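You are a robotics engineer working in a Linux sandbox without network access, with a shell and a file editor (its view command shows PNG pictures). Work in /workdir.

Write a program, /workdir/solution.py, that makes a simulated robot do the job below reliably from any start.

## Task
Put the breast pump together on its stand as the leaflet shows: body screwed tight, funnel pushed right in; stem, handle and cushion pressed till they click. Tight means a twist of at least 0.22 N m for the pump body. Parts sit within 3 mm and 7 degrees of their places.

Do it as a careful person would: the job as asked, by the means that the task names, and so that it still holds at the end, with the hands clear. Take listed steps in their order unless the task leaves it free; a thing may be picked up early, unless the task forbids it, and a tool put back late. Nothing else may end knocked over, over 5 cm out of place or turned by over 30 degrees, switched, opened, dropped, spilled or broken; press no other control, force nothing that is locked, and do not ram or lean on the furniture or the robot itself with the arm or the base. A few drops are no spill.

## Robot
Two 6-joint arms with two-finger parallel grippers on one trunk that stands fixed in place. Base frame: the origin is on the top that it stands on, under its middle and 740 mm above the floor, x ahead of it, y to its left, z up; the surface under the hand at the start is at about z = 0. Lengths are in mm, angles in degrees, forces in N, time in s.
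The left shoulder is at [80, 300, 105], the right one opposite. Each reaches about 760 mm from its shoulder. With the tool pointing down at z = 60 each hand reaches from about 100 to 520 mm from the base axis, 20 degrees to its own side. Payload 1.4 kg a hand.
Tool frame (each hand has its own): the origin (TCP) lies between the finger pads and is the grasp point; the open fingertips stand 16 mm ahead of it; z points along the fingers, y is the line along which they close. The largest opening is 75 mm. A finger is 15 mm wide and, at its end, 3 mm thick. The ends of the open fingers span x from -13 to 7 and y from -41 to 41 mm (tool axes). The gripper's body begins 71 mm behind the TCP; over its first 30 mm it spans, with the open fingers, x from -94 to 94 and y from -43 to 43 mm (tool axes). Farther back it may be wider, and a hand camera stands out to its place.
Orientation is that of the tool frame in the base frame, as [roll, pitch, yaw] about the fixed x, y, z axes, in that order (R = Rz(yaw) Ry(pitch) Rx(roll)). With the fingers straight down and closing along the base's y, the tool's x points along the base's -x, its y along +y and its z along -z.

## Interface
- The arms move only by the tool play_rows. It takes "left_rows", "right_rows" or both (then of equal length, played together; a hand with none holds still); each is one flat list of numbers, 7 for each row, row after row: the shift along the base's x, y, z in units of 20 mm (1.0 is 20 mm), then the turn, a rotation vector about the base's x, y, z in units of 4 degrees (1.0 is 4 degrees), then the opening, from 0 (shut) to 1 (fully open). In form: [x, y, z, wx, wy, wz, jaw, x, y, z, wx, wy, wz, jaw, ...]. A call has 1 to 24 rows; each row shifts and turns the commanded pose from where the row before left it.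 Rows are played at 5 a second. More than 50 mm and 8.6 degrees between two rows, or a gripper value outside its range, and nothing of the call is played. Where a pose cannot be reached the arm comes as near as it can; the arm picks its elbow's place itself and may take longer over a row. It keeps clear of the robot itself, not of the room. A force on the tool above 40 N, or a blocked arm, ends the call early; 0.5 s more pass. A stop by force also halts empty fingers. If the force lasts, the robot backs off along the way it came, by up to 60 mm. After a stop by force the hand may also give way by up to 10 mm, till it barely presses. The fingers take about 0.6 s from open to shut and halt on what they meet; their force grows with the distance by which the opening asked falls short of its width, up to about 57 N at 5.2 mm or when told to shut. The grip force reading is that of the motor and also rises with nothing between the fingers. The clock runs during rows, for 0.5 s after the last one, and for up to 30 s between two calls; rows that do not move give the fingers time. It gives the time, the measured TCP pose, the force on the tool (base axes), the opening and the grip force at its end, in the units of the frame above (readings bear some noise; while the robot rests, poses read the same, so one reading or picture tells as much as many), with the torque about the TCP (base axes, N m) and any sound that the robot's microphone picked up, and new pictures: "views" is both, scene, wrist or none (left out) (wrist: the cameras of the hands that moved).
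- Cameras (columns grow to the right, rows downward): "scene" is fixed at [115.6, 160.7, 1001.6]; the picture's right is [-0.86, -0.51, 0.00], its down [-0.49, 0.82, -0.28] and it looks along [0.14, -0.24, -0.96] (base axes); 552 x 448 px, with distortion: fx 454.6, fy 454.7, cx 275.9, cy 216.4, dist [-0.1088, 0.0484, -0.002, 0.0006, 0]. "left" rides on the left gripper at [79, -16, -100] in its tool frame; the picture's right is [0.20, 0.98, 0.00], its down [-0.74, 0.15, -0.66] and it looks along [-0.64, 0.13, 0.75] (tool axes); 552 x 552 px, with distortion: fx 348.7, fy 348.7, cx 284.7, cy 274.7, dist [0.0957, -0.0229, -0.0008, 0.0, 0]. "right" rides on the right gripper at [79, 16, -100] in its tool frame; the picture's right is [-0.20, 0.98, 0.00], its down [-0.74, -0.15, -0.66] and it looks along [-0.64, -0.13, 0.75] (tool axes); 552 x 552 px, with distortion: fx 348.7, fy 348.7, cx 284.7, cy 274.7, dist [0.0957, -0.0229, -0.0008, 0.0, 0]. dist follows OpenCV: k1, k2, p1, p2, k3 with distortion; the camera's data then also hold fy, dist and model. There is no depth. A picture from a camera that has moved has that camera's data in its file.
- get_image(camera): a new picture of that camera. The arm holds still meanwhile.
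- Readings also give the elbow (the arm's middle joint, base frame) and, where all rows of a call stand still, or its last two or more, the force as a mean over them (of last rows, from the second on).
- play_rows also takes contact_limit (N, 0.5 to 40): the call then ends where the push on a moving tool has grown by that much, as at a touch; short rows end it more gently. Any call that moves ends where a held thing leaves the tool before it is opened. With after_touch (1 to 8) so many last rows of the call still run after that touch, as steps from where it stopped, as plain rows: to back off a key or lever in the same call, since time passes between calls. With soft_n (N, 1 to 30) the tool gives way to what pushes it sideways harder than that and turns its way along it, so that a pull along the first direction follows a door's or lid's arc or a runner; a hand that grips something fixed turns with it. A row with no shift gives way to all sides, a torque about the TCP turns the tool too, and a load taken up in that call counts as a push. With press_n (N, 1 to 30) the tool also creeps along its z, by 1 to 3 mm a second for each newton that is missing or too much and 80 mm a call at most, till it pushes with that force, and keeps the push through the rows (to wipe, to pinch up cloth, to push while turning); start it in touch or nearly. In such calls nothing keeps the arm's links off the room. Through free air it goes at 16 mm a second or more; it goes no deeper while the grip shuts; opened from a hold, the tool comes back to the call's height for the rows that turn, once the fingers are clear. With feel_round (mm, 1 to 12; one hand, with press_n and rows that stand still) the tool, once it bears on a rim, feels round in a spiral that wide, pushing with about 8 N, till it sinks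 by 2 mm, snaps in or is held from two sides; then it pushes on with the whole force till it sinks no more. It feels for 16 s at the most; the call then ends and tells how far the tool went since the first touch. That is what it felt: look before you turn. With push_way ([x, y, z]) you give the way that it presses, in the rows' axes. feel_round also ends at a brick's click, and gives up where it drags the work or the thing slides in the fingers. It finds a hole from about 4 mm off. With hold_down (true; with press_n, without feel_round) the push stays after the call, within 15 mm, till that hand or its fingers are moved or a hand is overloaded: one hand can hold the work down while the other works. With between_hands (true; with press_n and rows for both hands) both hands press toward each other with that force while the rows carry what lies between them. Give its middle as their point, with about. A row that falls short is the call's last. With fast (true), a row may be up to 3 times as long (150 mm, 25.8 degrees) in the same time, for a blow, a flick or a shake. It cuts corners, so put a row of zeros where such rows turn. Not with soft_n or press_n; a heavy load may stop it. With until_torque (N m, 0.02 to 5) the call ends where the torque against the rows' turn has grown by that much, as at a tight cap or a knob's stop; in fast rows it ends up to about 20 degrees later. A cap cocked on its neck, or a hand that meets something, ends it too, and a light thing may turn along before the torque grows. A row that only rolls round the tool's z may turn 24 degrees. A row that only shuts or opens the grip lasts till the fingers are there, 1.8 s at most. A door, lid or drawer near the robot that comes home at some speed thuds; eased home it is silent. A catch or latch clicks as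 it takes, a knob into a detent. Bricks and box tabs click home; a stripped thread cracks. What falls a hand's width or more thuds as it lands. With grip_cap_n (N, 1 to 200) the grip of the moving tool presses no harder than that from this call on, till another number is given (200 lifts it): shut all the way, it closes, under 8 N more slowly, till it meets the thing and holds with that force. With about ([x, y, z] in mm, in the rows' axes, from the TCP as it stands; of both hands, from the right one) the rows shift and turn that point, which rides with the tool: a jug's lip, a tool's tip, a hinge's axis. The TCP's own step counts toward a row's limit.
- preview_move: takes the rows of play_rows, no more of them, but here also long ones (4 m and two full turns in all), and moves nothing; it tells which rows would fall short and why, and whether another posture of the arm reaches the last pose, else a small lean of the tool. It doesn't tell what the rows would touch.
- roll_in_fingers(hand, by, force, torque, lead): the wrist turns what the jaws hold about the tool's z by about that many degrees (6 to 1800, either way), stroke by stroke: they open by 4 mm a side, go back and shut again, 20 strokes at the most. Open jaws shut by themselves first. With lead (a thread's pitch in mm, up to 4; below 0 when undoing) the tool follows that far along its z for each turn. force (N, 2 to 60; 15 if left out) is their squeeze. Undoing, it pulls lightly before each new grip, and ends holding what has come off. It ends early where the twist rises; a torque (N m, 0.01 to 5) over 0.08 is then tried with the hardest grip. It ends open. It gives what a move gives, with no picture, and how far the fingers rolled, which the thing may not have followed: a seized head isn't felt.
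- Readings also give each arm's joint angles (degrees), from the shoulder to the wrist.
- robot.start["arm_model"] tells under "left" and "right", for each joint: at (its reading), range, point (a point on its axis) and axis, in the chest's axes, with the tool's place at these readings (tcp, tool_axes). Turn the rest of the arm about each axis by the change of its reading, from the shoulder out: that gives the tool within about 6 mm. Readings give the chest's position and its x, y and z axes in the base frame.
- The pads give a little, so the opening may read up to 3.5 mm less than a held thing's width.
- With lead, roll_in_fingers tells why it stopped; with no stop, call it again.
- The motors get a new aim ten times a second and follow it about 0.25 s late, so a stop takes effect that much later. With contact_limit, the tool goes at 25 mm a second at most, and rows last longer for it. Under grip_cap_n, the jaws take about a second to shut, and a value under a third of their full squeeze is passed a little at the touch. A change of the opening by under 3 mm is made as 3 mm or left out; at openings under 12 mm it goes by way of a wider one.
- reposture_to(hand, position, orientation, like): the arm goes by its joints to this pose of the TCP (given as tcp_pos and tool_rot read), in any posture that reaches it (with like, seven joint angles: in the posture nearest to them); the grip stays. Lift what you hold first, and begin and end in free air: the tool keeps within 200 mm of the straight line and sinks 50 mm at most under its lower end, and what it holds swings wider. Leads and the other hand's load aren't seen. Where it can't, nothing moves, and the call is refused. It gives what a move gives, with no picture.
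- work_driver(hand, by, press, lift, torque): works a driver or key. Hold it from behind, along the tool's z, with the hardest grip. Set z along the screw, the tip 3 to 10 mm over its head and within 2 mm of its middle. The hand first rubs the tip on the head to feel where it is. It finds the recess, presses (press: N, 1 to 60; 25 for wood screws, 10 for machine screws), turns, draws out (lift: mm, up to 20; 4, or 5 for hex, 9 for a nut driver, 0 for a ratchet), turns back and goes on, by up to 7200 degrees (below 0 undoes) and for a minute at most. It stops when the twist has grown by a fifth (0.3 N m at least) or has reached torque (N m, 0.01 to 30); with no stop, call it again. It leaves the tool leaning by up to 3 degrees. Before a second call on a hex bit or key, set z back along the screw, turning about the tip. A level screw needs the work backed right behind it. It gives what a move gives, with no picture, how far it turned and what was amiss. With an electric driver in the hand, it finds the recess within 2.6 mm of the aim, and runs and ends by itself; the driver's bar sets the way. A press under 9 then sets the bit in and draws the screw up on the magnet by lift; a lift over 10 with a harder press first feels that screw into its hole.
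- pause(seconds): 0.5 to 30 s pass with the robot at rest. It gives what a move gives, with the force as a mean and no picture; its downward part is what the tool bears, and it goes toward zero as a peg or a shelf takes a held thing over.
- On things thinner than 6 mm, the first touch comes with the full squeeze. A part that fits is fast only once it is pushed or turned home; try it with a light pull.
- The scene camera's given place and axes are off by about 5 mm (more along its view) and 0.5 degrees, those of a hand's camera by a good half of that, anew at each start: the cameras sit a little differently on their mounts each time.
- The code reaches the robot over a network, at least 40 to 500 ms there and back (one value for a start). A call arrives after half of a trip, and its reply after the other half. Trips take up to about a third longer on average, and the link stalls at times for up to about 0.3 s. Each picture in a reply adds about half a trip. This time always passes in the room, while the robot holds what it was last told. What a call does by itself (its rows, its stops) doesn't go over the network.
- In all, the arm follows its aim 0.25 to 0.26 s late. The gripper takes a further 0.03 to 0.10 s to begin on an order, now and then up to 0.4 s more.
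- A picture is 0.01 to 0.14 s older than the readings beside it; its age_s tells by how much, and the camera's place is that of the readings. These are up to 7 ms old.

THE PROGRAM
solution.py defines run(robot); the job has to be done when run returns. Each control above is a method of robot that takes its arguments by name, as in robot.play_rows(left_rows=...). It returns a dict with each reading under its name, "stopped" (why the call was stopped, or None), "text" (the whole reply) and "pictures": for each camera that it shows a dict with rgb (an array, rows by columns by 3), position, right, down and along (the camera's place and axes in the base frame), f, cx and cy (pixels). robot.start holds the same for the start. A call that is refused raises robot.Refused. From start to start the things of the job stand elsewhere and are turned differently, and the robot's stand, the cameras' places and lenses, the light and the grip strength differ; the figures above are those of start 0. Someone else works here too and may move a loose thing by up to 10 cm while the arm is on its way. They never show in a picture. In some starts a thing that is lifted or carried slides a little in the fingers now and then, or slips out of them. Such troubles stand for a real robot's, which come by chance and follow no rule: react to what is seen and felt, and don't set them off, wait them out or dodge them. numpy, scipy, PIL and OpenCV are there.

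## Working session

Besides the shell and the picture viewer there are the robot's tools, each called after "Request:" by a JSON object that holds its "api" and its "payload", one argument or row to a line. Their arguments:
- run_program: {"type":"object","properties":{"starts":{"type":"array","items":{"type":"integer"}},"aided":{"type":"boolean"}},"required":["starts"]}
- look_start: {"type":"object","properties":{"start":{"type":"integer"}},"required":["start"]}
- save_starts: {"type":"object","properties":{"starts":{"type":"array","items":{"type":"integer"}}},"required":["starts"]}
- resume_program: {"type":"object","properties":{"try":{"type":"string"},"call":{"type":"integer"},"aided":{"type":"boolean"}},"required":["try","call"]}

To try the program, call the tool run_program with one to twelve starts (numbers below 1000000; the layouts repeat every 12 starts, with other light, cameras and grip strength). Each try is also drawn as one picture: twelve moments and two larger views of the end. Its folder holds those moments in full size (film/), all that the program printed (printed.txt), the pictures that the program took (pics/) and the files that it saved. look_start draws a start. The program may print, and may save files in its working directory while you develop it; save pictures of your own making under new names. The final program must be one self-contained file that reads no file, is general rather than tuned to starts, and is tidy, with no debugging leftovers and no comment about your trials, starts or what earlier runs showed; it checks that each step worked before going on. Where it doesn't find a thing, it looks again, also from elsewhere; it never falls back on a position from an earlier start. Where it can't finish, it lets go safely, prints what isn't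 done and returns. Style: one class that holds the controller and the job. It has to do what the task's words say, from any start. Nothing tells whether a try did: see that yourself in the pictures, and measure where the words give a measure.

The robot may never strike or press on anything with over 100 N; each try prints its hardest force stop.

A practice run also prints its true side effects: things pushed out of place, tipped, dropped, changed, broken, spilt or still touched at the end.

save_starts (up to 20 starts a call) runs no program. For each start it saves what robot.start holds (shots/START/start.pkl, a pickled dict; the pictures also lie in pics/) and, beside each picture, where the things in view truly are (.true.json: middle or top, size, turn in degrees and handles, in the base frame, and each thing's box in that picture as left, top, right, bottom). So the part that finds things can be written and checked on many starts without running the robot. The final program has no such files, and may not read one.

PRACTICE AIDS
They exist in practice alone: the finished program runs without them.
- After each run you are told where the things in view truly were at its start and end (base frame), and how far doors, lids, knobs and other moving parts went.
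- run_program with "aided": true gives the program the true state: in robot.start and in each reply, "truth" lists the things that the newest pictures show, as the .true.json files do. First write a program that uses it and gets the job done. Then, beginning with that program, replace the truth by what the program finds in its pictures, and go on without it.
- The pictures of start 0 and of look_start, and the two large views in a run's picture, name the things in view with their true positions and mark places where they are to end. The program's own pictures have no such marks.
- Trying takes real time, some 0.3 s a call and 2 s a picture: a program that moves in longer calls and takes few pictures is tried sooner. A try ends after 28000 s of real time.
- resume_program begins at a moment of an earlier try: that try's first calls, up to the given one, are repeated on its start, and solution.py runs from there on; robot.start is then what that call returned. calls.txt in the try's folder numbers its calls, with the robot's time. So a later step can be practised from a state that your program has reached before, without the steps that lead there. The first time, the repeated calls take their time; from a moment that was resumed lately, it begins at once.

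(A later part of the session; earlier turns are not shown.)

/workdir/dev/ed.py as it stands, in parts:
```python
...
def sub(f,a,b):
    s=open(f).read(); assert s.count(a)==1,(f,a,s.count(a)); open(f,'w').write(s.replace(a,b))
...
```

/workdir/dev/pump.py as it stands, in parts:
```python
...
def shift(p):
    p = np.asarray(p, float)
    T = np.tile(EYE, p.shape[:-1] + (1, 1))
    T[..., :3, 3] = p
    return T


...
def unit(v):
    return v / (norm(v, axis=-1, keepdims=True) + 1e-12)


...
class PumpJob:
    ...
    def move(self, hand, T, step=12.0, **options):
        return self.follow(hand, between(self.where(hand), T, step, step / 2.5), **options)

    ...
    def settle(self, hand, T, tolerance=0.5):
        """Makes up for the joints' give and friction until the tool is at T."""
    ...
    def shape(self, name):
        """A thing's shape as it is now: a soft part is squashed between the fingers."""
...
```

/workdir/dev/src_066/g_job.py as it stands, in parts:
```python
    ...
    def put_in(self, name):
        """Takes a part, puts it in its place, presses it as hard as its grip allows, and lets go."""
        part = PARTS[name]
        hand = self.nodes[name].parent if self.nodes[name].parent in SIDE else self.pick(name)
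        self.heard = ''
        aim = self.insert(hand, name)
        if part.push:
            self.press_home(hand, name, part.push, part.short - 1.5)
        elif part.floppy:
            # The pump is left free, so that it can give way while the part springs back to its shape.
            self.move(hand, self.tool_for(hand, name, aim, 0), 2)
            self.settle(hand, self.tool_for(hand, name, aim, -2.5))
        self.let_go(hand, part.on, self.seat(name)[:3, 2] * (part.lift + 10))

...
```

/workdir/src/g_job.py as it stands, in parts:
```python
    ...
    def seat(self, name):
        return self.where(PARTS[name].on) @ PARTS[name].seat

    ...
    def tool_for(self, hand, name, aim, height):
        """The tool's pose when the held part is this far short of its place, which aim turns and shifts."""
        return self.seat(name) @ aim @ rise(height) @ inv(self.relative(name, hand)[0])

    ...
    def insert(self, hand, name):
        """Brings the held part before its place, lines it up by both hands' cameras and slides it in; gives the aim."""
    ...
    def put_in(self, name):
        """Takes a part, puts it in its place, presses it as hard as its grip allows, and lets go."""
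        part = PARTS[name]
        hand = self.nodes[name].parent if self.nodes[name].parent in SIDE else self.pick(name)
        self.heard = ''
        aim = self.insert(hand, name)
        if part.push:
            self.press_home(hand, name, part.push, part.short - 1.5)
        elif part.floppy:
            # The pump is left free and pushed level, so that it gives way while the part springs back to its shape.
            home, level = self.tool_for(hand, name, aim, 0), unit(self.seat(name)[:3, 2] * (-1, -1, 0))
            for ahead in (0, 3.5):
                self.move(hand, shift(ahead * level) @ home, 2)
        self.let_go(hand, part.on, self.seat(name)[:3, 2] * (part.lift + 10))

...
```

```bash
cd /workdir; cat src/e_core.py
```

```text
# ---------------------------------------------------------------- the job

FIXED = union(lathe([(0, 0), (48, 0), (48, 80), (28, 110), (28, 700), (0, 700)], 8),
              *[moved(shape, shift(place * (1, 1, 0))) for place in SHOULDER.values()
                for shape in (box(-38, 38, 102, 0, 22), lathe([(0, 0), (45, 0), (45, 105), (0, 105)], 8))])
DRIFT = scatter((0.2, 0.2, 0.2, 0.5, 0.5, 0.5))
ROOM, BERTH = 12.0, 10.0
PAD_GIVE = 0.8
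UNSEEN_HEIGHT = 115.0
BLOCKING_FORCE = 15.0


def least_costly(options):
    return min(options, key=lambda option: option.cost)


class Trouble(Exception):
    """A step did not go as planned."""


class PumpJob:
    """Keeps the estimate of the scene, moves the arms and works through the leaflet's steps."""

    def __init__(self, robot):
        self.robot = robot
        self.random = np.random.default_rng(0)
        self.nodes, self.arms, self.heard = {}, {}, ''
        self.seated, self.clicked, self.screwed, self.holder = [], False, 0.0, None
        self.met, self.toppled, self.ruled_out, self.shunned = set(), {'valve'}, [], []
        self.table_colours = defaultdict(list)
        self.cov = np.diag(np.tile([0.6, 0.6, 0.6, 3, 3, 3, 15, 15, 15], 2) ** 2)
        for k, hand in enumerate(SIDE):
            arm = self.arms[hand] = Record(at=slice(9 * k, 9 * k + 9), error=np.zeros(9), trim=np.zeros(6),
                                           opening=FULL_GAP, held=None)
            self.read_arm(hand, robot.start)
            arm.aim = arm.q
            self.put(hand, None, EYE, DRIFT)
            self.put(hand + ' camera', hand, camera_mount(hand), scatter((0.25, 0.25, 0.25, 3, 3, 3)))
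        scene = robot.start['pictures']['scene']
        turned = Rotation.from_matrix(np.c_[scene['right'], scene['down'], scene['along']]).as_rotvec(degrees=True)
        self.put('scene camera', None, to_pose(np.r_[turned, scene['position']]), scatter((0.5, 0.5, 0.5, 5, 5, 10)))
        for name in SHAPES:
            self.put(name, None, EYE, ON_TRAY)
            self.nodes[name].known = False
        for tray, load in TRAYS.items():
            for name, spot in load.items():
                self.put(name, tray, shift(spot), ON_TRAY)
        for hand, arm in self.arms.items():
            self.observe(hand, None, chain(hand, arm.q)[-1], np.diag([0, 0, 0, 1, 1, 1]) / 4.0 ** 2)

    # ------------------------------------------------------------ the estimate
    # Each hand, camera and thing is a node with a pose in its parent's frame. The filter's state holds
    # the errors of these poses and, for each arm, the errors of its joint readings and of its base.

    def put(self, name, parent, local, spread):
        """Starts a node anew, with nothing known of it but this pose and covariance."""
        if name not in self.nodes:
            self.nodes[name] = Record(at=slice(len(self.cov), len(self.cov) + 6))
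            self.cov = np.pad(self.cov, (0, 6))
        node = self.nodes[name]
        node.parent, node.local, node.known = parent, local, True
        self.cov[node.at] = self.cov[:, node.at] = 0
        self.cov[node.at, node.at] = spread

    def loosen(self, name, spread):
        at = self.nodes[name].at
        self.cov[at, at] += spread

    def things(self):
        return [name for name in SHAPES if all(self.nodes[n].known for n in self.lineage(name))]

    def frames(self, hand, q):
        error = self.arms[hand].error
        return shift(error[6:]) @ chain(hand, q + error[:6])

    def solve(self, hand, T):
        """The joint readings at which the tool truly has these poses."""
        error = self.arms[hand].error
        return joint_angles(hand, shift(-error[6:]) @ T @ inv(self.nodes[hand].local)) - error[:6]

    def locate(self, name):
        """A node's pose in the base frame, and how that turns and shifts with the filter's state."""
        if name is None:
            return EYE, np.zeros((6, len(self.cov)))
        node = self.nodes[name]
        T, J = self.locate(node.parent)
        if name in SIDE:
            arm = self.arms[name]
            links = self.frames(name, arm.q)
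            T, J[:, arm.at] = links[-1], np.c_[joint_axes(name, links), np.eye(6)[:, 3:]]
        T = T @ node.local
        J[:, node.at] = adjoint(T)
        return T, J

    def where(self, name):
        return self.locate(name)[0]

    def relative(self, name, reference):
        (T, J), (base, J_base) = self.locate(name), self.locate(reference)
        return inv(base) @ T, adjoint(inv(T)) @ (J - J_base)

    def observe(self, name, reference, seen, information):
        """Takes in that a node was seen at this pose in the frame of another."""
        T, J = self.relative(name, reference)
        gain = self.cov @ J.T @ np.linalg.solve(np.eye(6) + information @ J @ self.cov @ J.T, information)
        change = gain @ to_vector(inv(T) @ seen)
        self.cov -= gain @ (J @ self.cov)
        self.cov = (self.cov + self.cov.T) / 2
        for arm in self.arms.values():
            arm.error = arm.error + change[arm.at]
        for node in self.nodes.values():
            node.local = node.local @ to_pose(change[node.at])

    def attach(self, name, parent):
        """From now on the node moves with this parent."""
        node, A = self.nodes[name], np.eye(len(self.cov))
        node.local, A[node.at] = self.relative(name, parent)
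        node.parent, self.cov = parent, A @ self.cov @ A.T

    def lineage(self, name):
        return [] if name is None else [name] + self.lineage(self.nodes[name].parent)

    def riding_on(self, name):
        return [thing for thing in self.things() if name in self.lineage(thing)]

    # ------------------------------------------------------------ the arms

    def read_arm(self, hand, reply):
        arm = self.arms[hand]
        turned = Rotation.from_euler('xyz', reply[hand + '_tool_rot'], degrees=True).as_rotvec(degrees=True)
        arm.q = joint_angles(hand, to_pose(np.r_[turned, reply[hand + '_tcp_pos']]))
        arm.gap, arm.force = reply[hand + '_finger_gap'], np.array(reply[hand + '_ft_force'])
        arm.torque = np.array(reply[hand + '_wrist_torque'])

    def call(self, control, **arguments):
        reply = getattr(self.robot, control)(**arguments)
        self.heard += str(reply.get('heard', ''))
        self.clicked |= 'snap' in str(reply.get('heard', ''))
        for hand, arm in self.arms.items() if control != 'get_image' else ():
            before = arm.q
            self.read_arm(hand, reply)
            node, kept = self.nodes[hand], np.exp(-np.abs(arm.q - before).max() / 50)
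            node.local = to_pose(kept * to_vector(node.local))
            self.cov[node.at] *= kept
            self.cov[:, node.at] *= kept
            self.loosen(hand, (1 - kept ** 2) * DRIFT)
        return reply

    def play(self, paths, **options):
        """Plays a list of joint angles for each given hand, then a row at rest; tells whether they ran through."""
        ways, rows = {}, {}
        for hand, path in paths.items():
            if leeway(np.array(path)).min() < -25:
                raise Trouble(f'the {hand} arm cannot reach that far')
            q = [self.arms[hand].aim, *np.clip(path, JOINT_LOW, JOINT_HIGH)]
            ways[hand] = np.concatenate([q[:1]] + [self.joint_steps(hand, a, b, 40, 7.5) for a, b in zip(q, q[1:])])
        count = max(len(q) for q in ways.values())
        for hand, q in ways.items():
            arm, T = self.arms[hand], chain(hand, q[np.minimum(np.arange(count + 1), len(q) - 1)])[:, -1]
            rows[hand] = np.c_[np.diff(T[:, :3, 3], axis=0) / 20, to_vector(T[1:] @ inv(T[:-1]))[:, :3] / 4,
                               np.full(count, arm.opening / FULL_GAP)]
            arm.aim = q[-1]
        for k in range(0, count, 24):
            batch = {hand + '_rows': r[k:k + 24].ravel().tolist() for hand, r in rows.items()}
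            reply = self.call('play_rows', **batch, **options)
            if reply['stopped'] or any('out of reach' in key for key in reply):
                for hand in paths:
                    self.arms[hand].aim = self.arms[hand].q
                slip = re.search(r'row (\d+).*held thing left', str(reply['stopped']))
                if slip:
                    # A soft part that gives in the grip is reported in the same way as one that is lost.
                    for hand in paths:
                        self.check_held(hand)
                    rest = {hand: q[min(k + int(slip[1]), len(q) - 1):] for hand, q in ways.items()}
                    return self.play(rest, **options)
                for hand in paths:
                    self.arms[hand].trim = np.zeros(6)
                return False
        return True

    def check_held(self, hand):
        arm = self.arms[hand]
        if arm.held and arm.gap < 0.35 * arm.width:
            self.lose(arm.held)

    def lose(self, name):
        """Gives up the place of a part that has got away."""
        for arm in self.arms.values():
            arm.held = None if arm.held == name else arm.held
        self.attach(name, None)
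        self.nodes[name].known = False
        self.met.add(name)
        self.toppled.add(name)
        self.clicked = False
        raise Trouble(f'the {name} has got away')

    def joint_steps(self, hand, a, b, step, angle):
        """Joint angles from a, which is left out, to b, so close that the tool moves by no more than step and angle."""
        T = chain(hand, np.linspace(a, b, 9))[:, -1]
        x = to_vector(inv(T[:-1]) @ T[1:])
        n = int(np.ceil(8 * max(norm(x[:, 3:], axis=1).max() / step, norm(x[:, :3], axis=1).max() / angle, 0.1)))
        return np.linspace(a, b, n + 1)[1:]

    def follow(self, hand, poses, **options):
        """Takes the tool through these true poses."""
        arm, q = self.arms[hand], self.solve(hand, np.array(poses))
        if leeway(q).min() < -8:
            raise Trouble(f'the {hand} arm cannot reach that far')
        return self.play({hand: q + arm.trim}, **options)

    def move(self, hand, T, step=12.0, **options):
        return self.follow(hand, between(self.where(hand), T, step, step / 2.5), **options)

    def retreat(self, hand, way):
        """Draws an empty hand away, more along its fingers where the arm does not reach that far."""
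        T = self.where(hand)
        poses = shift(np.linspace(way, -norm(way) * T[:3, 2], 4)) @ T
        self.move(hand, poses[leeway(self.solve(hand, poses)).clip(max=3).argmax()], 8)

    def settle(self, hand, T, tolerance=0.5):
        """Makes up for the joints' give and friction until the tool is at T."""
        arm = self.arms[hand]
        for allowed in np.linspace(tolerance, tolerance + 0.8, 7):
            miss = to_vector(inv(self.where(hand)) @ T)
            if norm(miss[3:]) < allowed and norm(miss[:3]) < 1.5 * allowed:
                return
            if norm(miss[3:]) > 2.5 and norm(arm.force) > BLOCKING_FORCE:
                self.shunned.append(T)
                raise Trouble(f'the {hand} hand has met something')
            arm.trim = np.clip(0.4 * arm.trim + 0.6 * (arm.aim - arm.q), -2, 2)
            self.follow(hand, [T])

    def set_opening(self, hand, opening, **options):
        self.arms[hand].opening = opening
        self.play({hand: [self.arms[hand].aim] * 3}, **options)

    # ------------------------------------------------------------ keeping clear

    def balls(self, hand, q, gap):
        """Centres, for each set of joint angles, and radii of the balls that fill an arm."""
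        links = self.frames(hand, q)
        groups = [(links[..., k, :, :], np.array(balls, float)) for k, balls in LINK_BALLS.items()]
        groups.append((links[..., 6, :, :] @ self.nodes[hand].local, hand_balls(hand, gap)))
        centres = np.concatenate([apply(T, balls[:, :3]) for T, balls in groups], -2)
        return centres, np.concatenate([balls[:, 3] for _, balls in groups])

    def solids(self, names, view_from=EYE):
        poses = {name: view_from @ self.where(name) for name in names}
        return [(poses[name] @ frame, solid) for name in names for frame, solid in SHAPES[name].solids]

    def clearance(self, hand, q, gap=None, ignore=(), laden=False, berth=BERTH):
        """The least room round an arm at each set of joint angles.

        Laden counts what it holds. The other arm is given this berth, or is left out with None.
        """
        arm, other = self.arms[hand], self.arms[OTHER[hand]]
        centres, radii = self.balls(hand, q, arm.gap if gap is None else gap)
        own = norm(centres[:, :6] - centres[:, -4, None], axis=2).min(1) - radii[0] - radii[-4]
        carried = self.riding_on(hand)
        if laden and carried:
            load = np.concatenate([apply(self.relative(name, hand)[0], SKINS[name]) for name in carried])
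            centres = np.concatenate([centres, apply(self.frames(hand, q)[:, -1] @ self.nodes[hand].local, load)], 1)
            radii = np.r_[radii, np.ones(len(load))]
        centres, radii = centres[:, 2:], radii[2:]
        points = centres.reshape(-1, 3)
        standing = {*self.things(), *(name for name in SHAPES if 'stand' in self.lineage(name))}
        obstacles = self.solids(standing - {*carried, *ignore})
        unmapped = UNSEEN_HEIGHT * any(not self.nodes[tray].known for tray in TRAYS)
        room = np.minimum(distance(obstacles + FIXED.solids, points), points[:, 2] - unmapped)
        if berth is not None:
            theirs, sizes = self.balls(OTHER[hand], other.q, other.gap)
            coarse = (sizes > 10) | (np.arange(len(sizes)) % 5 == 0)
            middle = theirs.mean(0)
            near = np.flatnonzero((np.abs(points - middle) < np.abs(theirs - middle).max(0) + 110).all(1))
            room[near] = np.minimum(room[near], (cdist(points[near], theirs[coarse]) - sizes[coarse] - berth).min(1))
        return np.minimum(own, (room.reshape(len(q), -1) - radii).min(1))

    def route(self, hand, goal):
        """Joint angles to pass through on a free way to the goal."""
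        start = self.arms[hand].q
        ends = np.array([start, goal])
        tight, tips = self.clearance(hand, ends, laden=True) - 1, chain(hand, ends)[:, -1, :3, 3]
        least_leeway = min(leeway(ends).min(), 2)

        def free(*corners):
            for a, b in zip(corners, corners[1:]):
                q = self.joint_steps(hand, a, b, 10, 4)
                wanted = (tight + 0.1 * cdist(chain(hand, q)[:, -1, :3, 3], tips)).min(1).clip(max=ROOM)
                if leeway(q).min() < least_leeway or (self.clearance(hand, q, laden=True) < wanted).any():
                    return False
            return True

        def shortened(way):
            for k in range(len(way) - 2, 0, -1):
                if free(way[k - 1], way[k + 1]):
                    del way[k]
            return way[1:]

        if free(start, goal):
            return [goal]
        trees = [[start]], [[goal]]
        for attempt in range(400):
            ours, theirs = trees[attempt % 2], trees[1 - attempt % 2]
            way = ours[0 if attempt < 8 else self.random.integers(len(ours))]
            if attempt < 8:
                q = way[-1] + np.array([0, -1, 0, 0.3, 0, 0]) * 7 * (1 + attempt // 2)
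            else:
                q = way[-1] + self.random.normal(size=(6, 6)) * self.random.uniform(4, 30)
                q = np.clip(q, JOINT_LOW + 4, JOINT_HIGH - 4)
                q = q[self.clearance(hand, q, laden=True).argmax()]
            q = np.clip(q, JOINT_LOW + 4, JOINT_HIGH - 4)
            if free(way[-1], q):
                ours.append(way + [q])
                for rest in sorted(theirs, key=lambda w: norm(w[-1] - q))[:2]:
                    if free(q, rest[-1]):
                        return shortened((ours[-1] + rest[::-1])[::1 - attempt % 2 * 2])
        raise Trouble(f'no free way for the {hand} arm')

    def travel(self, hand, T):
        """Takes the tool to T on a way that keeps clear of everything known."""
        arm, goal = self.arms[hand], self.solve(hand, T)
        if leeway(goal) < -1:
            raise Trouble(f'the {hand} arm cannot reach that far')
        corners, path = [arm.aim] + self.route(hand, goal), []
        for a, b in zip(corners, corners[1:]):
            path += [*self.joint_steps(hand, a, b, 30, 7), b]
        arm.trim = np.zeros(6)
        if not self.play({hand: path}):
            raise Trouble(f'the {hand} arm was stopped on its way')
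        self.renew_aim(hand)

    def renew_aim(self, hand):
        """Takes up the measured pose where a free arm is far from its aim, as the robot may cut a move short."""
        arm = self.arms[hand]
        if norm((chain(hand, arm.aim) - chain(hand, arm.q))[-1, :3, 3]) > 6:
            arm.aim, arm.trim = arm.q, np.zeros(6)

    def rest(self, hand, clear_of=None):
        """Folds an arm up, turned aside where the other hand has to work near it."""
        poses = shift(SHOULDER[hand]) @ rz(SIDE[hand] * np.array([15, 50, 85])) @ shift((177, 0, 125)) @ aimed(0, 25)
        T = poses[0 if clear_of is None else norm((poses[:, :3, 3] - clear_of)[:, :2], axis=1).clip(max=230).argmax()]
        if np.abs(self.arms[hand].q - self.solve(hand, T)).max() > 5:
            self.travel(hand, T)

    # ------------------------------------------------------------ measuring

    def picture(self, camera):
        view = make_view(self.call('get_image', camera=camera)['pictures'][camera])
        view.camera = camera + ' camera'
        table = apply(inv(self.where(view.camera)), TABLE[np.abs(TABLE[:, 1]) < 450])
        if in_picture(view, table).any():
            self.table_colours[view.camera].append(table_colour(view, table[in_picture(view, table)]))
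        return view

    def cover(self, view, name):
        """What may hide a thing, in the camera's frame."""
        W = inv(self.where(view.camera))
        balls = [self.balls(hand, arm.q, arm.gap) for hand, arm in self.arms.items()]
        balls = np.concatenate([np.c_[apply(W, centres), radii + 0.8] for centres, radii in balls])
        return Record(balls=balls[(balls[:, 2] > 0) & (norm(balls[:, :3], axis=1) > balls[:, 3] + 15)],
                      solids=self.solids([thing for thing in self.things() if thing != name], W))

    def calibrate_mount(self, hand, picture):
        """Finds how a hand's camera sits from where the fingers show in its picture."""
        view, shape, bare = make_view(picture), jaws(self.arms[hand].gap), Record(balls=np.zeros((0, 4)), solids=[])
        C, J = self.relative(hand, hand + ' camera')
        fits = [refine(view, shape, C @ shift(offset), C, J @ self.cov @ J.T, bare, (14, 10, 8, 6, 4, 3, 2, 1.5))
                for offset in np.r_[np.zeros((1, 3)), 4 * np.eye(3), -4 * np.eye(3)]]
        fit = max(fits, key=lambda f: f.quality)
        if fit.quality > 0.4:
            noise = scatter((0.1, 0.1, 0.1, 0.3, 0.3, 0.3))
            self.observe(hand, hand + ' camera', fit.pose, softened(fit.information, noise))

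    def shape(self, name):
        """A thing's shape as it is now: a soft part is squashed between the fingers."""
        for hand, arm in self.arms.items():
            if arm.held == name and PARTS[name].squeeze < 200:
                across, S = self.relative(hand, name)[0][:3, 1], EYE.copy()
                S[:3, :3] -= np.outer(across, across) * np.clip(1 - (arm.gap + PAD_GIVE) / arm.width, 0, 0.5)
                return moved(SHAPES[name], S)
        return SHAPES[name]

    def fit(self, view, name):
        """The best fit of a thing near where it is expected, or None where too little of it would show."""
        shape, cover = self.shape(name), self.cover(view, name)
        C, J = self.relative(name, view.camera)
        spread = J @ self.cov @ J.T
        line = outline(view, shape, C, cover, step=4)
        if line.shown < 0.3 or line.weight.sum() < 8:
            return None
        motion = edge_motion(view, line, C)
        blur = np.sqrt(np.percentile((motion @ spread * motion).sum(1), 90))
        poses = [C] + [T for _, T in (slide(view, shape, C, 3 * blur + 3, cover) if blur > 1.5 else ())]
        for variance, axis in zip(*map(np.transpose, np.linalg.eigh(spread[:2, :2]))):
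            if variance > 7 ** 2:
                poses += [C @ to_pose(k * spread[:, :2] @ axis / np.sqrt(variance)) for k in (-2.6, -1.3, 1.3, 2.6)]
        firmness = np.linalg.inv(spread + scatter((0.5,) * 6))
        fits = [refine(view, shape, T, C, 4 * spread + scatter((1.5, 1.5, 1.5, 1, 1, 1)), cover) for T in poses]
        for fit in fits:
            miss = to_vector(inv(C) @ fit.pose)
            fit.surprise = miss @ firmness @ miss
        return max(fits, key=lambda f: f.quality * min(1, f.shown / line.shown + 0.2) - 0.002 * min(f.surprise, 50))

    def take_in(self, view, name, fit):
        sight = inv(fit.pose)[:3, 3] - SKINS[name].mean(0)
        noise = scatter((0.4, 0.4, 0.4, 0.25, 0.25, 0.25), shift(SKINS[name].mean(0)))
        noise[3:, 3:] += np.outer(sight, sight) * (0.2 / np.ptp(SKINS[name], axis=0).mean() + 0.008) ** 2
        if name == 'bottle':
            # From the side, the clear plastic hardly shows how it leans toward the camera.
            tipping = np.cross(UP, unit(sight))
            noise[:3, :3] += np.outer(tipping, tipping) * (7 * norm(tipping) ** 4) ** 2
        self.observe(name, view.camera, fit.pose, softened(fit.information, noise / fit.shown))

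    def unsettle(self, name):
        """Allows for a thing having been moved, having settled or having slid in the fingers."""
        parent = self.nodes[name].parent
        if parent in SIDE:
            self.loosen(name, scatter((2, 10, 2, 4, 1, 4), self.relative(parent, name)[0]))
        elif name in self.seated:
            self.loosen(name, scatter((3, 3, 0, 0.5, 0.5, 0.5) if name in ROCKERS else (1, 1, 4, 0.5, 0.5, 1)))
        elif name in PARTS and parent == PARTS[name].on:
            self.loosen(name, scatter((6, 6, 4, 3, 3, 3)))
        elif name in SHAPES:
            T = self.where(name)
            roll = 1 if angle_between(T[:3, 2], UP) < 20 else 8
            self.loosen(name, scatter((roll, roll, 8, 12, 12, roll / 2), inv(T) @ shift(self.middle(name))))

    def measure(self, view, name):
        """Updates a thing from a picture; gives True if it was seen, False if it is missing, None if it is hidden."""
        fit, before = self.fit(view, name), self.cov.copy()
        if fit is None:
            return None
        if fit.quality < SURE_FIT or fit.surprise > 25:
            lineage = [thing for thing in self.lineage(name) if thing in SHAPES]
            to_beat = max(SURE_FIT, fit.quality + (0.1 if fit.surprise < 25 else -0.03))
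            for things in filter(None, (lineage[:1], lineage[1:])):
                for thing in things:
                    self.unsettle(thing)
                wider = self.fit(view, name)
                if wider and wider.surprise < 25 and wider.quality > to_beat:
                    fit = wider
                    break
            else:
                self.cov = before
        if fit.quality < GOOD_FIT:
            return False
        self.take_in(view, name, fit)
        return True

    def look(self, camera, *names):
        view = self.picture(camera)
        return [self.measure(view, name) for name in names]
```

```bash
cd /workdir; cat src/f_search.py; cat dev/x_wedge.py; cat dev/res.sh; cat dev/full.py
```

```text
    # ------------------------------------------------------------ finding things

    def bare(self, view, sought):
        """Which pixels show neither an arm nor another known thing that stands up from the table."""
        W, mask = inv(self.where(view.camera)), np.ones(view.image.shape[:2], np.uint8)
        balls = self.cover(view, None).balls
        for (x, y), ball in zip(project(view, balls[:, :3]), balls):
            if norm(ball[:2]) < 1.3 * ball[2]:
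                cv2.circle(mask, (int(x), int(y)), int(view.focal[0] * ball[3] / ball[2]), 0, -1)
        for name in self.things():
            points = apply(W @ self.where(name), SKINS[name])
            if name not in (sought, *TRAYS) and points[:, 2].max() > 20:
                cv2.fillConvexPoly(mask, cv2.convexHull(project(view, points[points[:, 2] > 20]).astype(np.int32)), 0)
        return mask.astype(np.float32)

    def merit(self, view, name, fit):
        """How well a fit explains the picture, by its edges and by the colour inside them."""
        if fit.shown < 0.35:
            return 0.0
        pixels, covered = silhouette(view, SHAPES[name], fit.pose, SKINS[name])
        load = self.solids([thing for thing in self.riding_on(name) if thing != name], fit.pose @ inv(self.where(name)))
        free = sample(view.bare, pixels) * ~hidden(load, np.zeros(3), 3000 * rays(view, pixels))
        match = sample(likeness(view, name), pixels)
        inside, outside = (match[k] @ free[k] / max(free[k].sum(), 1) for k in (covered, ~covered))
        return fit.quality * np.minimum(1, (inside / 0.6, 1.2 - outside * (name in TINTS), 0.6 + fit.shown / 2)).prod()

    def try_pose(self, view, name, parent, local, spread):
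        """Fits a thing that is supposed to be at this pose."""
        plan = self.imagined()
        plan.put(name, parent, local, spread)
        C, J = plan.relative(name, view.camera)
        reaches = (8, *REACHES) if np.ptp(SKINS[name]) > 200 else REACHES
        freedom = 4 * J @ plan.cov @ J.T + scatter((1,) * 6)
        fit = refine(view, SHAPES[name], C, C, freedom, plan.cover(view, name), reaches)
        fit.merit, fit.guess = plan.merit(view, name, fit), (parent, local, spread)
        return fit

    def floor(self, point):
        """The tray under a point, if there is one, and the height of what a thing would rest on there."""
        for name in TRAYS:
            if name in self.things() and (np.abs(apply(inv(self.where(name)), point)[:2]) < (97, 107)).all():
                return name, TRAY_FLOOR
        return None, 0.0

    def guesses(self, view, name, attitude):
        """Poses at which a thing in this attitude may stand, by its colour and then by its outline."""
        camera, middle, found = self.where(view.camera), apply(attitude.pose, BULKS[name].mean(0)), []
        W, cover, radius = inv(camera), self.cover(view, name), 0.3 * np.sort(np.ptp(BULKS[name], axis=0))[1]
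        places = (FAR_SIDE if name == 'leaflet' else TABLE) + UP * middle[2]
        for place in coloured_spots(view, name, W, places, radius):
            span = (radius + 10) * view.focal[0] / apply(W, place)[2]
            for T in shift(place) @ rz(attitude.yaws) @ shift(-middle) @ attitude.pose:
                for score, C in slide(view, SHAPES[name], W @ T, span, cover, depths=(1.0,), keep=1):
                    ray = apply(camera @ C, BULKS[name].mean(0)) - camera[:3, 3]
                    spot = camera[:3, 3] + ray * (middle[2] - camera[2, 3]) / ray[2]
                    found.append((score, shift(spot - place + UP * (name in PARTS) * self.floor(spot)[1]) @ T))
        poses = []
        for _, T in sorted(found, key=lambda guess: -guess[0]):
            if len(poses) < 12 and sum(norm((T - other)[:3, 3]) < radius for other in poses) < 4:
                poses.append(T)
        return poses

    def turned_by_load(self, view, name, fit):
        """The fit of a tray, turned so that what belongs on it shows in its place; None if that isn't plain."""
        load, options = [part for part in PARTS if self.nodes[part].parent == name and self.nodes[part].known], []
        parent, local, spread = fit.guess
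        for angle in range(0, 360, 90):
            turned = self.try_pose(view, name, parent, local @ rz(angle), spread)
            if turned.merit > 0.7 * fit.merit:
                plan = self.imagined()
                plan.accept(view, name, turned)
                merits = [plan.try_pose(view, part, name, self.nodes[part].local, ON_TRAY).merit for part in load]
                change = angle_between((local @ rz(angle))[:3, 0], self.nodes[name].local[:3, 0])
                as_before = name in self.met and change < 45 and turned.merit > 0.4
                options.append((sum(max(merit - 0.3, 0) for merit in merits) + 0.5 * as_before, turned))
        options.sort(key=lambda option: -option[0])
        return options[0][1] if options and options[0][0] > 0.2 + sum(option[0] for option in options[1:2]) else None

    def accept(self, view, name, fit):
        self.put(name, *fit.guess)
        self.take_in(view, name, fit)
        tray = self.floor(self.where(name)[:3, 3])[0]
        if name in PARTS and tray:
            self.attach(name, tray)

    def candidates(self, view, name):
        """Lists of fits for a thing, the likelier ones first."""
        node = self.nodes[name]
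        fits = [self.try_pose(view, name, node.parent, node.local, ON_TRAY)] if name in self.met else []
        yield [fit for fit in fits if fit.merit > 0.62]
        others = self.solids([thing for thing in self.things() if thing not in (name, *TRAYS)]) + FIXED.solids
        for attitude in [UPRIGHT[name], *(FALLEN[name] if name in self.toppled else ())]:
            for T in self.guesses(view, name, attitude):
                T = T @ rz(heading(node.local[:3, 0]) * (name == 'stand'))
                if name not in self.toppled or np.mean(distance(others, apply(T, SKINS[name])) < -1) < 0.15:
                    fits.append(self.try_pose(view, name, None, T, scatter(attitude.spread, inv(T) @ shift(T[:3, 3]))))
                    fits[-1].merit *= attitude.odds
        yield fits

    def find(self, view, name, least_merit):
        """The fit of a thing anywhere in a picture but where a closer look has ruled it out, or None."""
        white_balance(view, np.median(self.table_colours[view.camera], 0))
        view.bare = self.bare(view, name)
        barred = [point for thing, point in self.ruled_out if thing == name and view.camera == 'scene camera']
        for fits in self.candidates(view, name):
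            for fit in sorted(fits, key=lambda f: -f.merit):
                point = apply(self.where(view.camera) @ fit.pose, SKINS[name].mean(0))
                if fit.merit > least_merit and all(norm(point - other) > 25 for other in barred):
                    barred.append(point)
                    fit = self.turned_by_load(view, name, fit) if name in TRAYS else fit
                    if fit:
                        return fit
        return None

    def examine(self, hand, name):
        """Takes a close look at a loose part; one that was found from afar may turn out to rest in another attitude."""
        if self.go_to_see(hand, self.middle(name), 200):
            view = self.picture(hand)
            fit = self.find(view, name, 0.42) if name in self.met else None
            if fit and norm(apply(self.where(view.camera) @ fit.pose, SKINS[name].mean(0)) - self.middle(name)) < 30:
                self.accept(view, name, fit)
            elif self.measure(view, name) is False:
                self.miss(name)

    def missing(self):
        return [name for name in ('leaflet', 'blue tray', 'grey tray', 'stand', *PARTS) if not self.nodes[name].known]

    def search(self, view, least_merit=0.48):
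        for name in ('stand', *TRAYS):
            if name in self.things():
                self.measure(view, name)
        for name in self.missing():
            placed = all(self.nodes[thing].known for thing in self.lineage(name)[1:])
            fit = self.find(view, name, LEAST_MERIT.get(name, least_merit)) if placed else None
            if fit:
                self.accept(view, name, fit)
                self.met.add(name)

    def survey(self):
        """Searches for what is missing from one place after another, and takes a poorer fit as it goes on."""
        last_seen = [self.middle(name) * (1, 1, 0) for name in self.missing() if name in self.met]
        for k, point in enumerate([*last_seen[:2], *LOOKOUTS]):
            if not self.missing():
                break
            if k > 3:
                self.toppled.update(set(self.missing()) & set(PARTS))
            for hand in sorted(SIDE, key=lambda h: norm(SHOULDER[h] - point) + 200 * bool(self.arms[h].held)):
                self.rest(OTHER[hand], point)
                if self.go_to_see(hand, point, 340):
                    for camera in (hand, 'scene'):
                        if self.missing():
                            self.search(self.picture(camera), max(0.48 - 0.01 * k, 0.4))
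                    break
        lacking = [name for name in self.missing() if name != 'leaflet']
        if lacking:
            raise Trouble(f'the {lacking[0]} is nowhere to be seen')

    def miss(self, name):
        """Gives up the place of a thing that does not show there, and of what it stands on."""
        things = [thing for thing in self.lineage(name) if thing in SHAPES]
        self.ruled_out += [(name, self.middle(name))] * (name not in self.seated)
        self.met.update(things)
        for thing in things:
            self.nodes[thing].known = thing in self.seated
        raise Trouble(f'the {name} is not where it was')

    def glance(self):
        """Checks with the fixed camera that nothing big has been moved, and searches for whatever is missing."""
        view = self.picture('scene')
        for name in ('stand', *TRAYS):
            fit = self.fit(view, name) if name in self.things() else None
            if fit and fit.shown > 0.5 and fit.quality < 0.33:
                self.nodes[name].known = False
        if set(self.missing()) - {'leaflet'}:
            self.search(view)
            self.survey()

from job import *
def prep(s):
    for h,a in s.arms.items():
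        s.read_arm(h,s.robot.start); a.aim=a.q; a.trim=np.zeros(6); a.opening=a.gap; a.held=None
    s.put('cushion','funnel',PARTS['cushion'].seat,scatter((3,3,1,3,3,3))); s.jostle(2); s.loosen('funnel',scatter((2,2,0,.5,.5,.5)))
def rel(s,tag,hand=None):
    c,f=truth_of(s.last,'cushion'),truth_of(s.last,'funnel'); R=s.seat('cushion')[:3,:3]; ax=R[:,2]; dn=-unit(UP-ax*ax[2]); M=np.array([ax,dn,np.cross(ax,dn)])
    print(tag,M@(np.array(c['centre'],float)-f['centre']),c['tilt'],f['tilt'],*([M@s.arms[hand].force,M@(apply(s.where(hand),(1,0,15.5))-s.seat('cushion')[:3,3])] if hand else []),s.heard)
def f(s,ANG=35,FS=(4,4,6,8,10,12),RAD=27):
    prep(s); s.heard=''; name='cushion'
    grip=s.choose_poke(); hand=grip.hand; s.rest(OTHER[hand])
    s.set_opening(hand,0,grip_cap_n=200); s.travel(hand,s.seat(name)@rise(32)@grip.pose)
    s.look(hand,'funnel',name); rel(s,'start'); T=inv(s.seat(name))@s.where(name); print('offset',np.array(s.offset(name)),T[:3,2],hand,(s.seat(name)@grip.pose)[:3,1])
    side=-unit(T[:3,2]*(1,1,0)); seat=s.seat(name); print('side',seat[:3,:3]@side)
    local=-unit(UP*np.cos(np.radians(ANG))+side*np.sin(np.radians(ANG))); way=seat[:3,:3]@local
    tip=apply(T,RAD*side+29*UP); P=lambda back: s.seat(name)@shift(tip-back*local)@shift(-apply(grip.pose,(1,0,15.5)))@grip.pose
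    s.settle(hand,P(8),0.8)
    s.grasp('handle',s.choose_hold(OTHER[hand],-seat[:3,2]),30); s.holder=OTHER[hand]; rel(s,'held',hand)
    s.move(hand,P(0),2); rel(s,'touch',hand); poses={h:s.where(h) for h in SIDE}
    for F in FS:
        s.press(hand,poses[hand],way,[F]); rel(s,f'F{F}',hand)
    s.ease_off(poses); s.retreat(hand,12*seat[:3,2]); rel(s,'off',hand)
    s.draw_back(s.holder,30*UP); s.holder=None; rel(s,'free')
    if not s.clicked: s.poke(name); rel(s,'poked')
def pat(s,hold=False,RAD=28):
    prep(s); s.heard=''; name='cushion'
    grip=s.choose_poke(); hand=grip.hand; s.rest(OTHER[hand])
    s.set_opening(hand,0,grip_cap_n=200); s.travel(hand,s.seat(name)@rise(32)@grip.pose)
    s.look(hand,'funnel',name); rel(s,'start'); T=inv(s.seat(name))@s.where(name); print('offset',np.array(s.offset(name)),T[:3,2],hand)
    side=unit((s.seat(name)[:3,:3].T@-UP)*(1,1,0))
    P=lambda h: s.seat(name)@shift(RAD*side+h*UP-apply(grip.pose,(1,0,15.5)))@grip.pose
    s.settle(hand,P(44),0.8); rel(s,'ready',hand)
    if hold: s.grasp('handle',s.choose_hold(OTHER[hand],-s.seat(name)[:3,2]),30); s.holder=OTHER[hand]; rel(s,'held',hand)
    for h in (32,28,25,28,32):
        s.move(hand,P(h),2); rel(s,f'h{h}',hand)
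    s.move(hand,P(44),4); rel(s,'off',hand)
    if hold: s.draw_back(s.holder,30*UP); s.holder=None; rel(s,'free')
    if not s.clicked: s.poke(name); rel(s,'poked'); s.draw_back(s.holder,30*UP); s.holder=None
def jam(s):
    prep(s); a=s.arms['right']; a.held='cushion'; a.width=59; a.opening=0; s.attach('cushion','right'); s.heard=''
    s.nodes['cushion'].known=True
    s.let_go('right','funnel',s.seat('cushion')[:3,2]*30); rel(s,'let go')
    s.attempt(s.mount,'cushion'); rel(s,'end'); s.attempt(s.straighten); s.withdraw()
# res.sh RUN CK step...   writes a stub that goes on from a checkpoint
R=$1; K=$2; shift; shift
cat > /workdir/solution.py <<X
import sys; sys.path.insert(0,'/workdir/dev')
from job import *
def f(s):
    for n in '$*'.split():
        s.attempt(s.mount,n) if n in PARTS else s.attempt(getattr(s,n))
    s.withdraw()
def run(robot): go(robot, ck='/workdir/runs/$R/ck$K.pkl', f=f)
X
import sys; sys.path.insert(0,'/workdir/dev')
from job import *
def run(robot): go(robot)
```

```bash
cd /workdir; cat dev/ed.py; cat dev/job.py | head -120; python3 - <<'E'
import sys; sys.path.insert(0,'dev')
from ed import *
sub(g,"""            # The pump is left free and pushed level, so that it gives way while the part springs back to its shape.
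            home, level = self.tool_for(hand, name, aim, 0), unit(self.seat(name)[:3, 2] * (-1, -1, 0))
            for ahead in (0, 3.5):
                self.move(hand, shift(ahead * level) @ home, 2)
""","""            # The pump is left free, so that it can give way while the part springs back to its shape.
            self.move(hand, self.tool_for(hand, name, aim, 0), 2)
            self.settle(hand, self.tool_for(hand, name, aim, -2.5))
""")
E
diff dev/src_061/g_job.py src/g_job.py | head -300
```

```text
c,d,e,f,g=['/workdir/src/'+x for x in('c_things.py','d_pictures.py','e_core.py','f_search.py','g_job.py')]
def sub(f,a,b):
    s=open(f).read(); assert s.count(a)==1,(f,a,s.count(a)); open(f,'w').write(s.replace(a,b))
def span(f,a,b,new):
    s=open(f).read(); i=s.index(a); j=s.index(b,i+1) if b else len(s); open(f,'w').write(s[:i]+new+s[j:])
from harness import *
def caller(k=2): return sys._getframe(k)
CUR=[]
def _tinit(t,msg):
    Exception.__init__(t,msg)
    if CUR: CUR[0].say('TROUBLE',msg,[(f.name,f.lineno) for f in traceback.extract_stack() if f.filename.endswith('pump.py')][2:]); print('trouble:',msg)
Trouble.__init__=_tinit
class Job(Dev):
    def __init__(s,*a):
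        s.table_colours=defaultdict(list); s.toppled={'valve'}; super().__init__(*a); s.clicked=s.clicked is True; CUR[:]=[s]
    def play(s,paths,**o):
        r=super().play(paths,**o); f=caller(); v=f.f_locals
        if f.f_code.co_name=='press':
            h,T,holder=v['hand'],v['T'],v['holder']; a=s.arms[h]
            s.say(f"F{v['force']}",a.force,'off',(s.where(h)-T)[:3,3],'gap',a.gap,*(['| H',s.arms[holder].force,(s.where(holder)-v['held_at'])[:3,3]] if holder else []))
        return r
    def end_stroke(s,hand,T):
        v=caller().f_locals; r=super().end_stroke(hand,T)
        s.say('STROKE',hand,round(r),*([f"twist {v['twist']:.2f} at",v['angle']] if 'twist' in v else [])); return r
    def offset(s,name):
        r=super().offset(name); f=caller(); v=f.f_locals
        if f.f_code.co_name=='slide_in': s.say('in',name,v['goal'],np.array(r),'F',s.arms[v['hand']].force,'gap',s.arms[v['hand']].gap)
        if f.f_code.co_name in('shows_in_place','straighten','check_pump'): s.say('PLACE',name,v.get('sightings',''),np.array(r),s.tr(name))
        return r
    def attempt(s,step,*a):
        super().attempt(step,*a); label=' '.join([step.__name__,*a]); s.show(); s.done=getattr(s,'done',[])+[label]; s.ck(label)
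    def show(s,*names):
        if 'truth' not in s.robot.start: return
        s.call('get_image',camera='scene')
        s.say('   TRUE',*[f"{n} {t['centre']} t{t['tilt']} y{t['yaw']:.0f} |" for n in names or ['stand']+s.seated for t in [truth_of(s.last,n)] if t])
    def grasp(s,name,grip,height):
        s.say('GRASP',name,grip.hand,f'cost {grip.cost:.1f} lean {angle_between(grip.pose[:3,2],-UP):.0f}',getattr(grip,'angle',''))
        try: super().grasp(name,grip,height)
        finally: s.say('   gap',s.arms[grip.hand].gap)
    def candidates(s,view,name):
        for fits in super().candidates(view,name):
            t=truth_of(s.last,name); cam=s.where(view.camera); m=np.array([f.merit for f in fits])
            if len(fits) and not t: s.say('  find',view.camera[:5],name,f'unlisted {m.max():.2f}')
            elif len(fits):
                e=np.array([norm(apply(cam@f.pose,MID[name])[:2]-t['centre'][:2]) for f in fits]); ok=e<(60 if name in('leaflet',*TRAYS) else 40)
                s.say('  find',view.camera[:5],name,f"{m[ok].max(initial=0):.2f}/{m[~ok].max(initial=0):.2f}")
            yield fits
    def accept(s,view,name,fit):
        super().accept(view,name,fit)
        if fit.merit>0 and not getattr(s,'plan',0): s.say('FOUND',name,view.camera[:5],f'{fit.merit:.2f}',s.where(name)[:3,3],s.tr(name))
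    def imagined(s):
        p=super().imagined(); p.plan=1; return p
    def search(s,view,*a):
        super().search(view,*a); im=view.rgb.copy()
        for k in s.things():
            for p in outline(view,SHAPES[k],s.relative(k,view.camera)[0],s.cover(view,k)).pixels.round().astype(int): im[p[1],p[0]]=(255,0,0)
        cv2.imwrite(f'fits/{s.n:03d}_search.png',im[...,::-1])
def go(robot,ck=None,f=None,cls=Job):
    s=cls(robot,ck)
    try: f(s) if f else s.run()
    except (Exception,KeyboardInterrupt) as e: s.say(traceback.format_exc()); print('EXC',repr(e))
    s.dump()
73a74,77
>     def grips(self, name):
>         """The grips on a part; the port of a body that lies on its side is in the way of the usual ones."""
>         return SKIRT_GRIPS if name == 'body' and self.where(name)[2, 2] < 0.5 else GRIPS[name]
> 
75c79
<         grips, way_out = GRIPS[name], self.way_off(name) * (PARTS[name].lift + 15)
---
>         grips, way_out = self.grips(name), self.way_off(name) * (PARTS[name].lift + 15)
89c93
<             give = self.rate_giving(hand, name, GRIPS[name], wanted=wanted)
---
>             give = self.rate_giving(hand, name, self.grips(name), wanted=wanted)
91c95,99
<             options.append(self.cheapest(hand, GRIPS[name], take + give))
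---
>             grip = self.cheapest(hand, self.grips(name), take + give)
>             if name == 'funnel' and np.isfinite(grip.cost):
>                 spin = SPINS[self.rate_giving(hand, name, grip, SPINS).argmin()]
>                 grip.cost += self.rate_hold(hand, self.seat(name) @ rz(spin) @ grip.pose)
>             options.append(grip)
143c151
<             if np.isfinite(grip.cost) or name != 'valve':
---
>             if np.isfinite(grip.cost) or name not in self.toppled:
148a157,163
>     def open_spot(self, name):
>         """A place on the bare table near a part, with room all round."""
>         spots = TABLE[(np.abs(TABLE[:, :2] - (260, 0)) < (70, 480)).all(1)]
>         others = np.concatenate([apply(self.where(thing), SKINS[thing]) for thing in self.things() if thing != name])
>         room = cdist(spots[:, :2], others[:, :2]).min(1) * [self.floor(spot)[0] is None for spot in spots]
>         return spots[(room.clip(max=100) - 0.1 * norm(spots - self.middle(name), axis=1)).argmax()]
> 
150,159c165,175
<         """Pinches the fallen valve at its flange and lays it down so that its knob can be gripped; gives the hand."""
<         T, options = self.where(name), []
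<         spot = apply(T, FLANGE[:3, 3])
<         spot[2] = self.floor(spot)[1]
<         level = np.abs((T @ PINCH.pose)[..., 2, 1]) < 0.08
<         taking = {hand: self.rate_grips(hand, name, T, PINCH, 35 * UP, level) for hand in SIDE}
<         for yaw, tilt in product(range(0, 360, 30), (62, 80, 98)):
<             lying = attitude(name, rz(yaw) @ ry(tilt)).pose
<             lying = shift(spot - apply(lying, FLANGE[:3, 3]) * (1, 1, 0)) @ lying
<             if tilt == 62:
---
>         """Pinches a fallen part and lays it down so that it can be gripped for its place; gives the hand."""
>         pinches = grips_of(name, [(*WAISTS[name], None, 7)], range(-175, 180, 5), pinch=True)
>         T, spot, options = self.where(name), self.open_spot(name), []
>         level = np.abs((T @ pinches.pose)[..., 2, 1]) < (0.6 if name in LOPSIDED else 0.08)
>         taking = {hand: self.rate_grips(hand, name, T, pinches, 35 * UP, level & np.isfinite(pinches.cost))
>                   for hand in SIDE}
>         sides = [(tilt, spin) for tilt, spin in RESTS[name] if 40 < tilt < 100]
>         for (rest, spin), yaw, tilt in product(sides, range(0, 360, 30), (0, 80, 100)):
>             lying = attitude(name, rz(yaw) @ ry(max(tilt, rest)) @ rz(spin)).pose
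>             lying = shift(spot - apply(lying, UP * WAISTS[name][1]) * (1, 1, 0)) @ lying
>             if not tilt:
163,167c179,182
<             for hand, flip in product(SIDE, (0, 180)):
<                 poses = lying @ rz(flip - SPINS)
<                 cost = taking[hand] + later + tilt / 20
<                 cost += self.rate_grips(hand, name, poses, PINCH, 35 * UP, np.isfinite(cost))
<                 options.append((self.cheapest(hand, PINCH, cost), poses[cost.min(0).argmin()]))
---
>             for hand, spins in product(SIDE, [0 * SPINS] if name in LOPSIDED else [-SPINS, 180 - SPINS]):
>                 cost = taking[hand] + later + max(tilt - rest, 0) / 20
>                 cost += self.rate_grips(hand, name, lying @ rz(spins), pinches, 35 * UP, np.isfinite(cost))
>                 options.append((self.cheapest(hand, pinches, cost), lying @ rz(spins[cost.min(0).argmin()])))
168a184,185
>         if not np.isfinite(grip.cost):
>             self.miss(name)
190c207,214
<         self.set_opening(hand, min(FULL_GAP, arm.width + 18))
---
>         for caught in range(5):
>             if caught:
>                 # The tips are inside the rim of the part's place, which they would drag along.
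>                 self.set_opening(hand, 0)
>                 self.retreat(hand, 3 * unit(way_out))
>             self.set_opening(hand, min(FULL_GAP, arm.width + 18))
>             if arm.gap > arm.width + 4:
>                 break
209a234
>         self.toppled.add(name)
224c249
<         """Measures a held part and what it goes on with these cameras."""
---
>         """Measures what a held part goes on, and the part, with these cameras; gives the sightings of each."""
226,227c251,252
<         seen = np.array([self.look(camera, *names) for camera in cameras], bool).any(0)
<         return seen[:-1].any(), seen[-1]
---
>         sightings = np.array([self.look(camera, *names) for camera in cameras])
>         return sightings[:, :-1].ravel(), sightings[:, -1]
250c275
<         if not self.watch(cameras, name)[0]:
---
>         if not any(self.watch(cameras, name)[0]):
261c286,289
<             if not place_seen:
---
>             if all(seen is None for seen in place_seen):
>                 self.shunned.append(self.tool_for(hand, name, aim, 0))
>                 raise Trouble(f'the place for the {name} is hidden')
>             if not any(place_seen):
263c291
<             if not part_seen:
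---
>             if not any(part_seen):
339c367
<         self.ease_off(poses if push >= FIRM_PUSH else {h: self.where(h) for h in poses})
---
>         self.ease_off(poses)
361c389,399
<     def poke(self, name):
---
>     def pat(self, name, grip):
>         """Sets the cushion square with shut fingers on its lower rim, which stands out when it has slid down."""
>         hand, seat = grip.hand, self.seat(name)
>         rim = seat @ shift(-CUSHION_RIM * unit(seat[2, :3] * (1, 1, 0)))
>         self.set_opening(hand, 0)
>         self.settle(hand, rim @ rise(29) @ grip.pose, 0.8)
>         for height in (9, 29):
>             self.move(hand, rim @ rise(height) @ grip.pose, 2)
>         self.set_opening(hand, grip.opening)
> 
>     def poke(self, name, askew):
371a410,411
>         if askew or self.offset(name)[2] > 3:
>             self.pat(name, grip)
376,377d415
<         if 'thud' in self.heard:
<             self.lose(name)
500,501c538
<             grip = plan.choose_grip(name, taking[name])
<             cost += grip.cost
---
>             cost += plan.choose_grip(name, taking[name]).cost
505,507d541
<             if name == 'funnel':
<                 spin = SPINS[plan.rate_giving(grip.hand, name, grip, SPINS).argmin()]
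<                 cost += plan.rate_hold(grip.hand, plan.seat(name) @ rz(spin) @ grip.pose)
562a597,598
>         if 'thud' in self.heard and not (there and home):
>             self.lose(name)
578c614
<                 self.poke(name)
---
>                 self.poke(name, askew=there)
```

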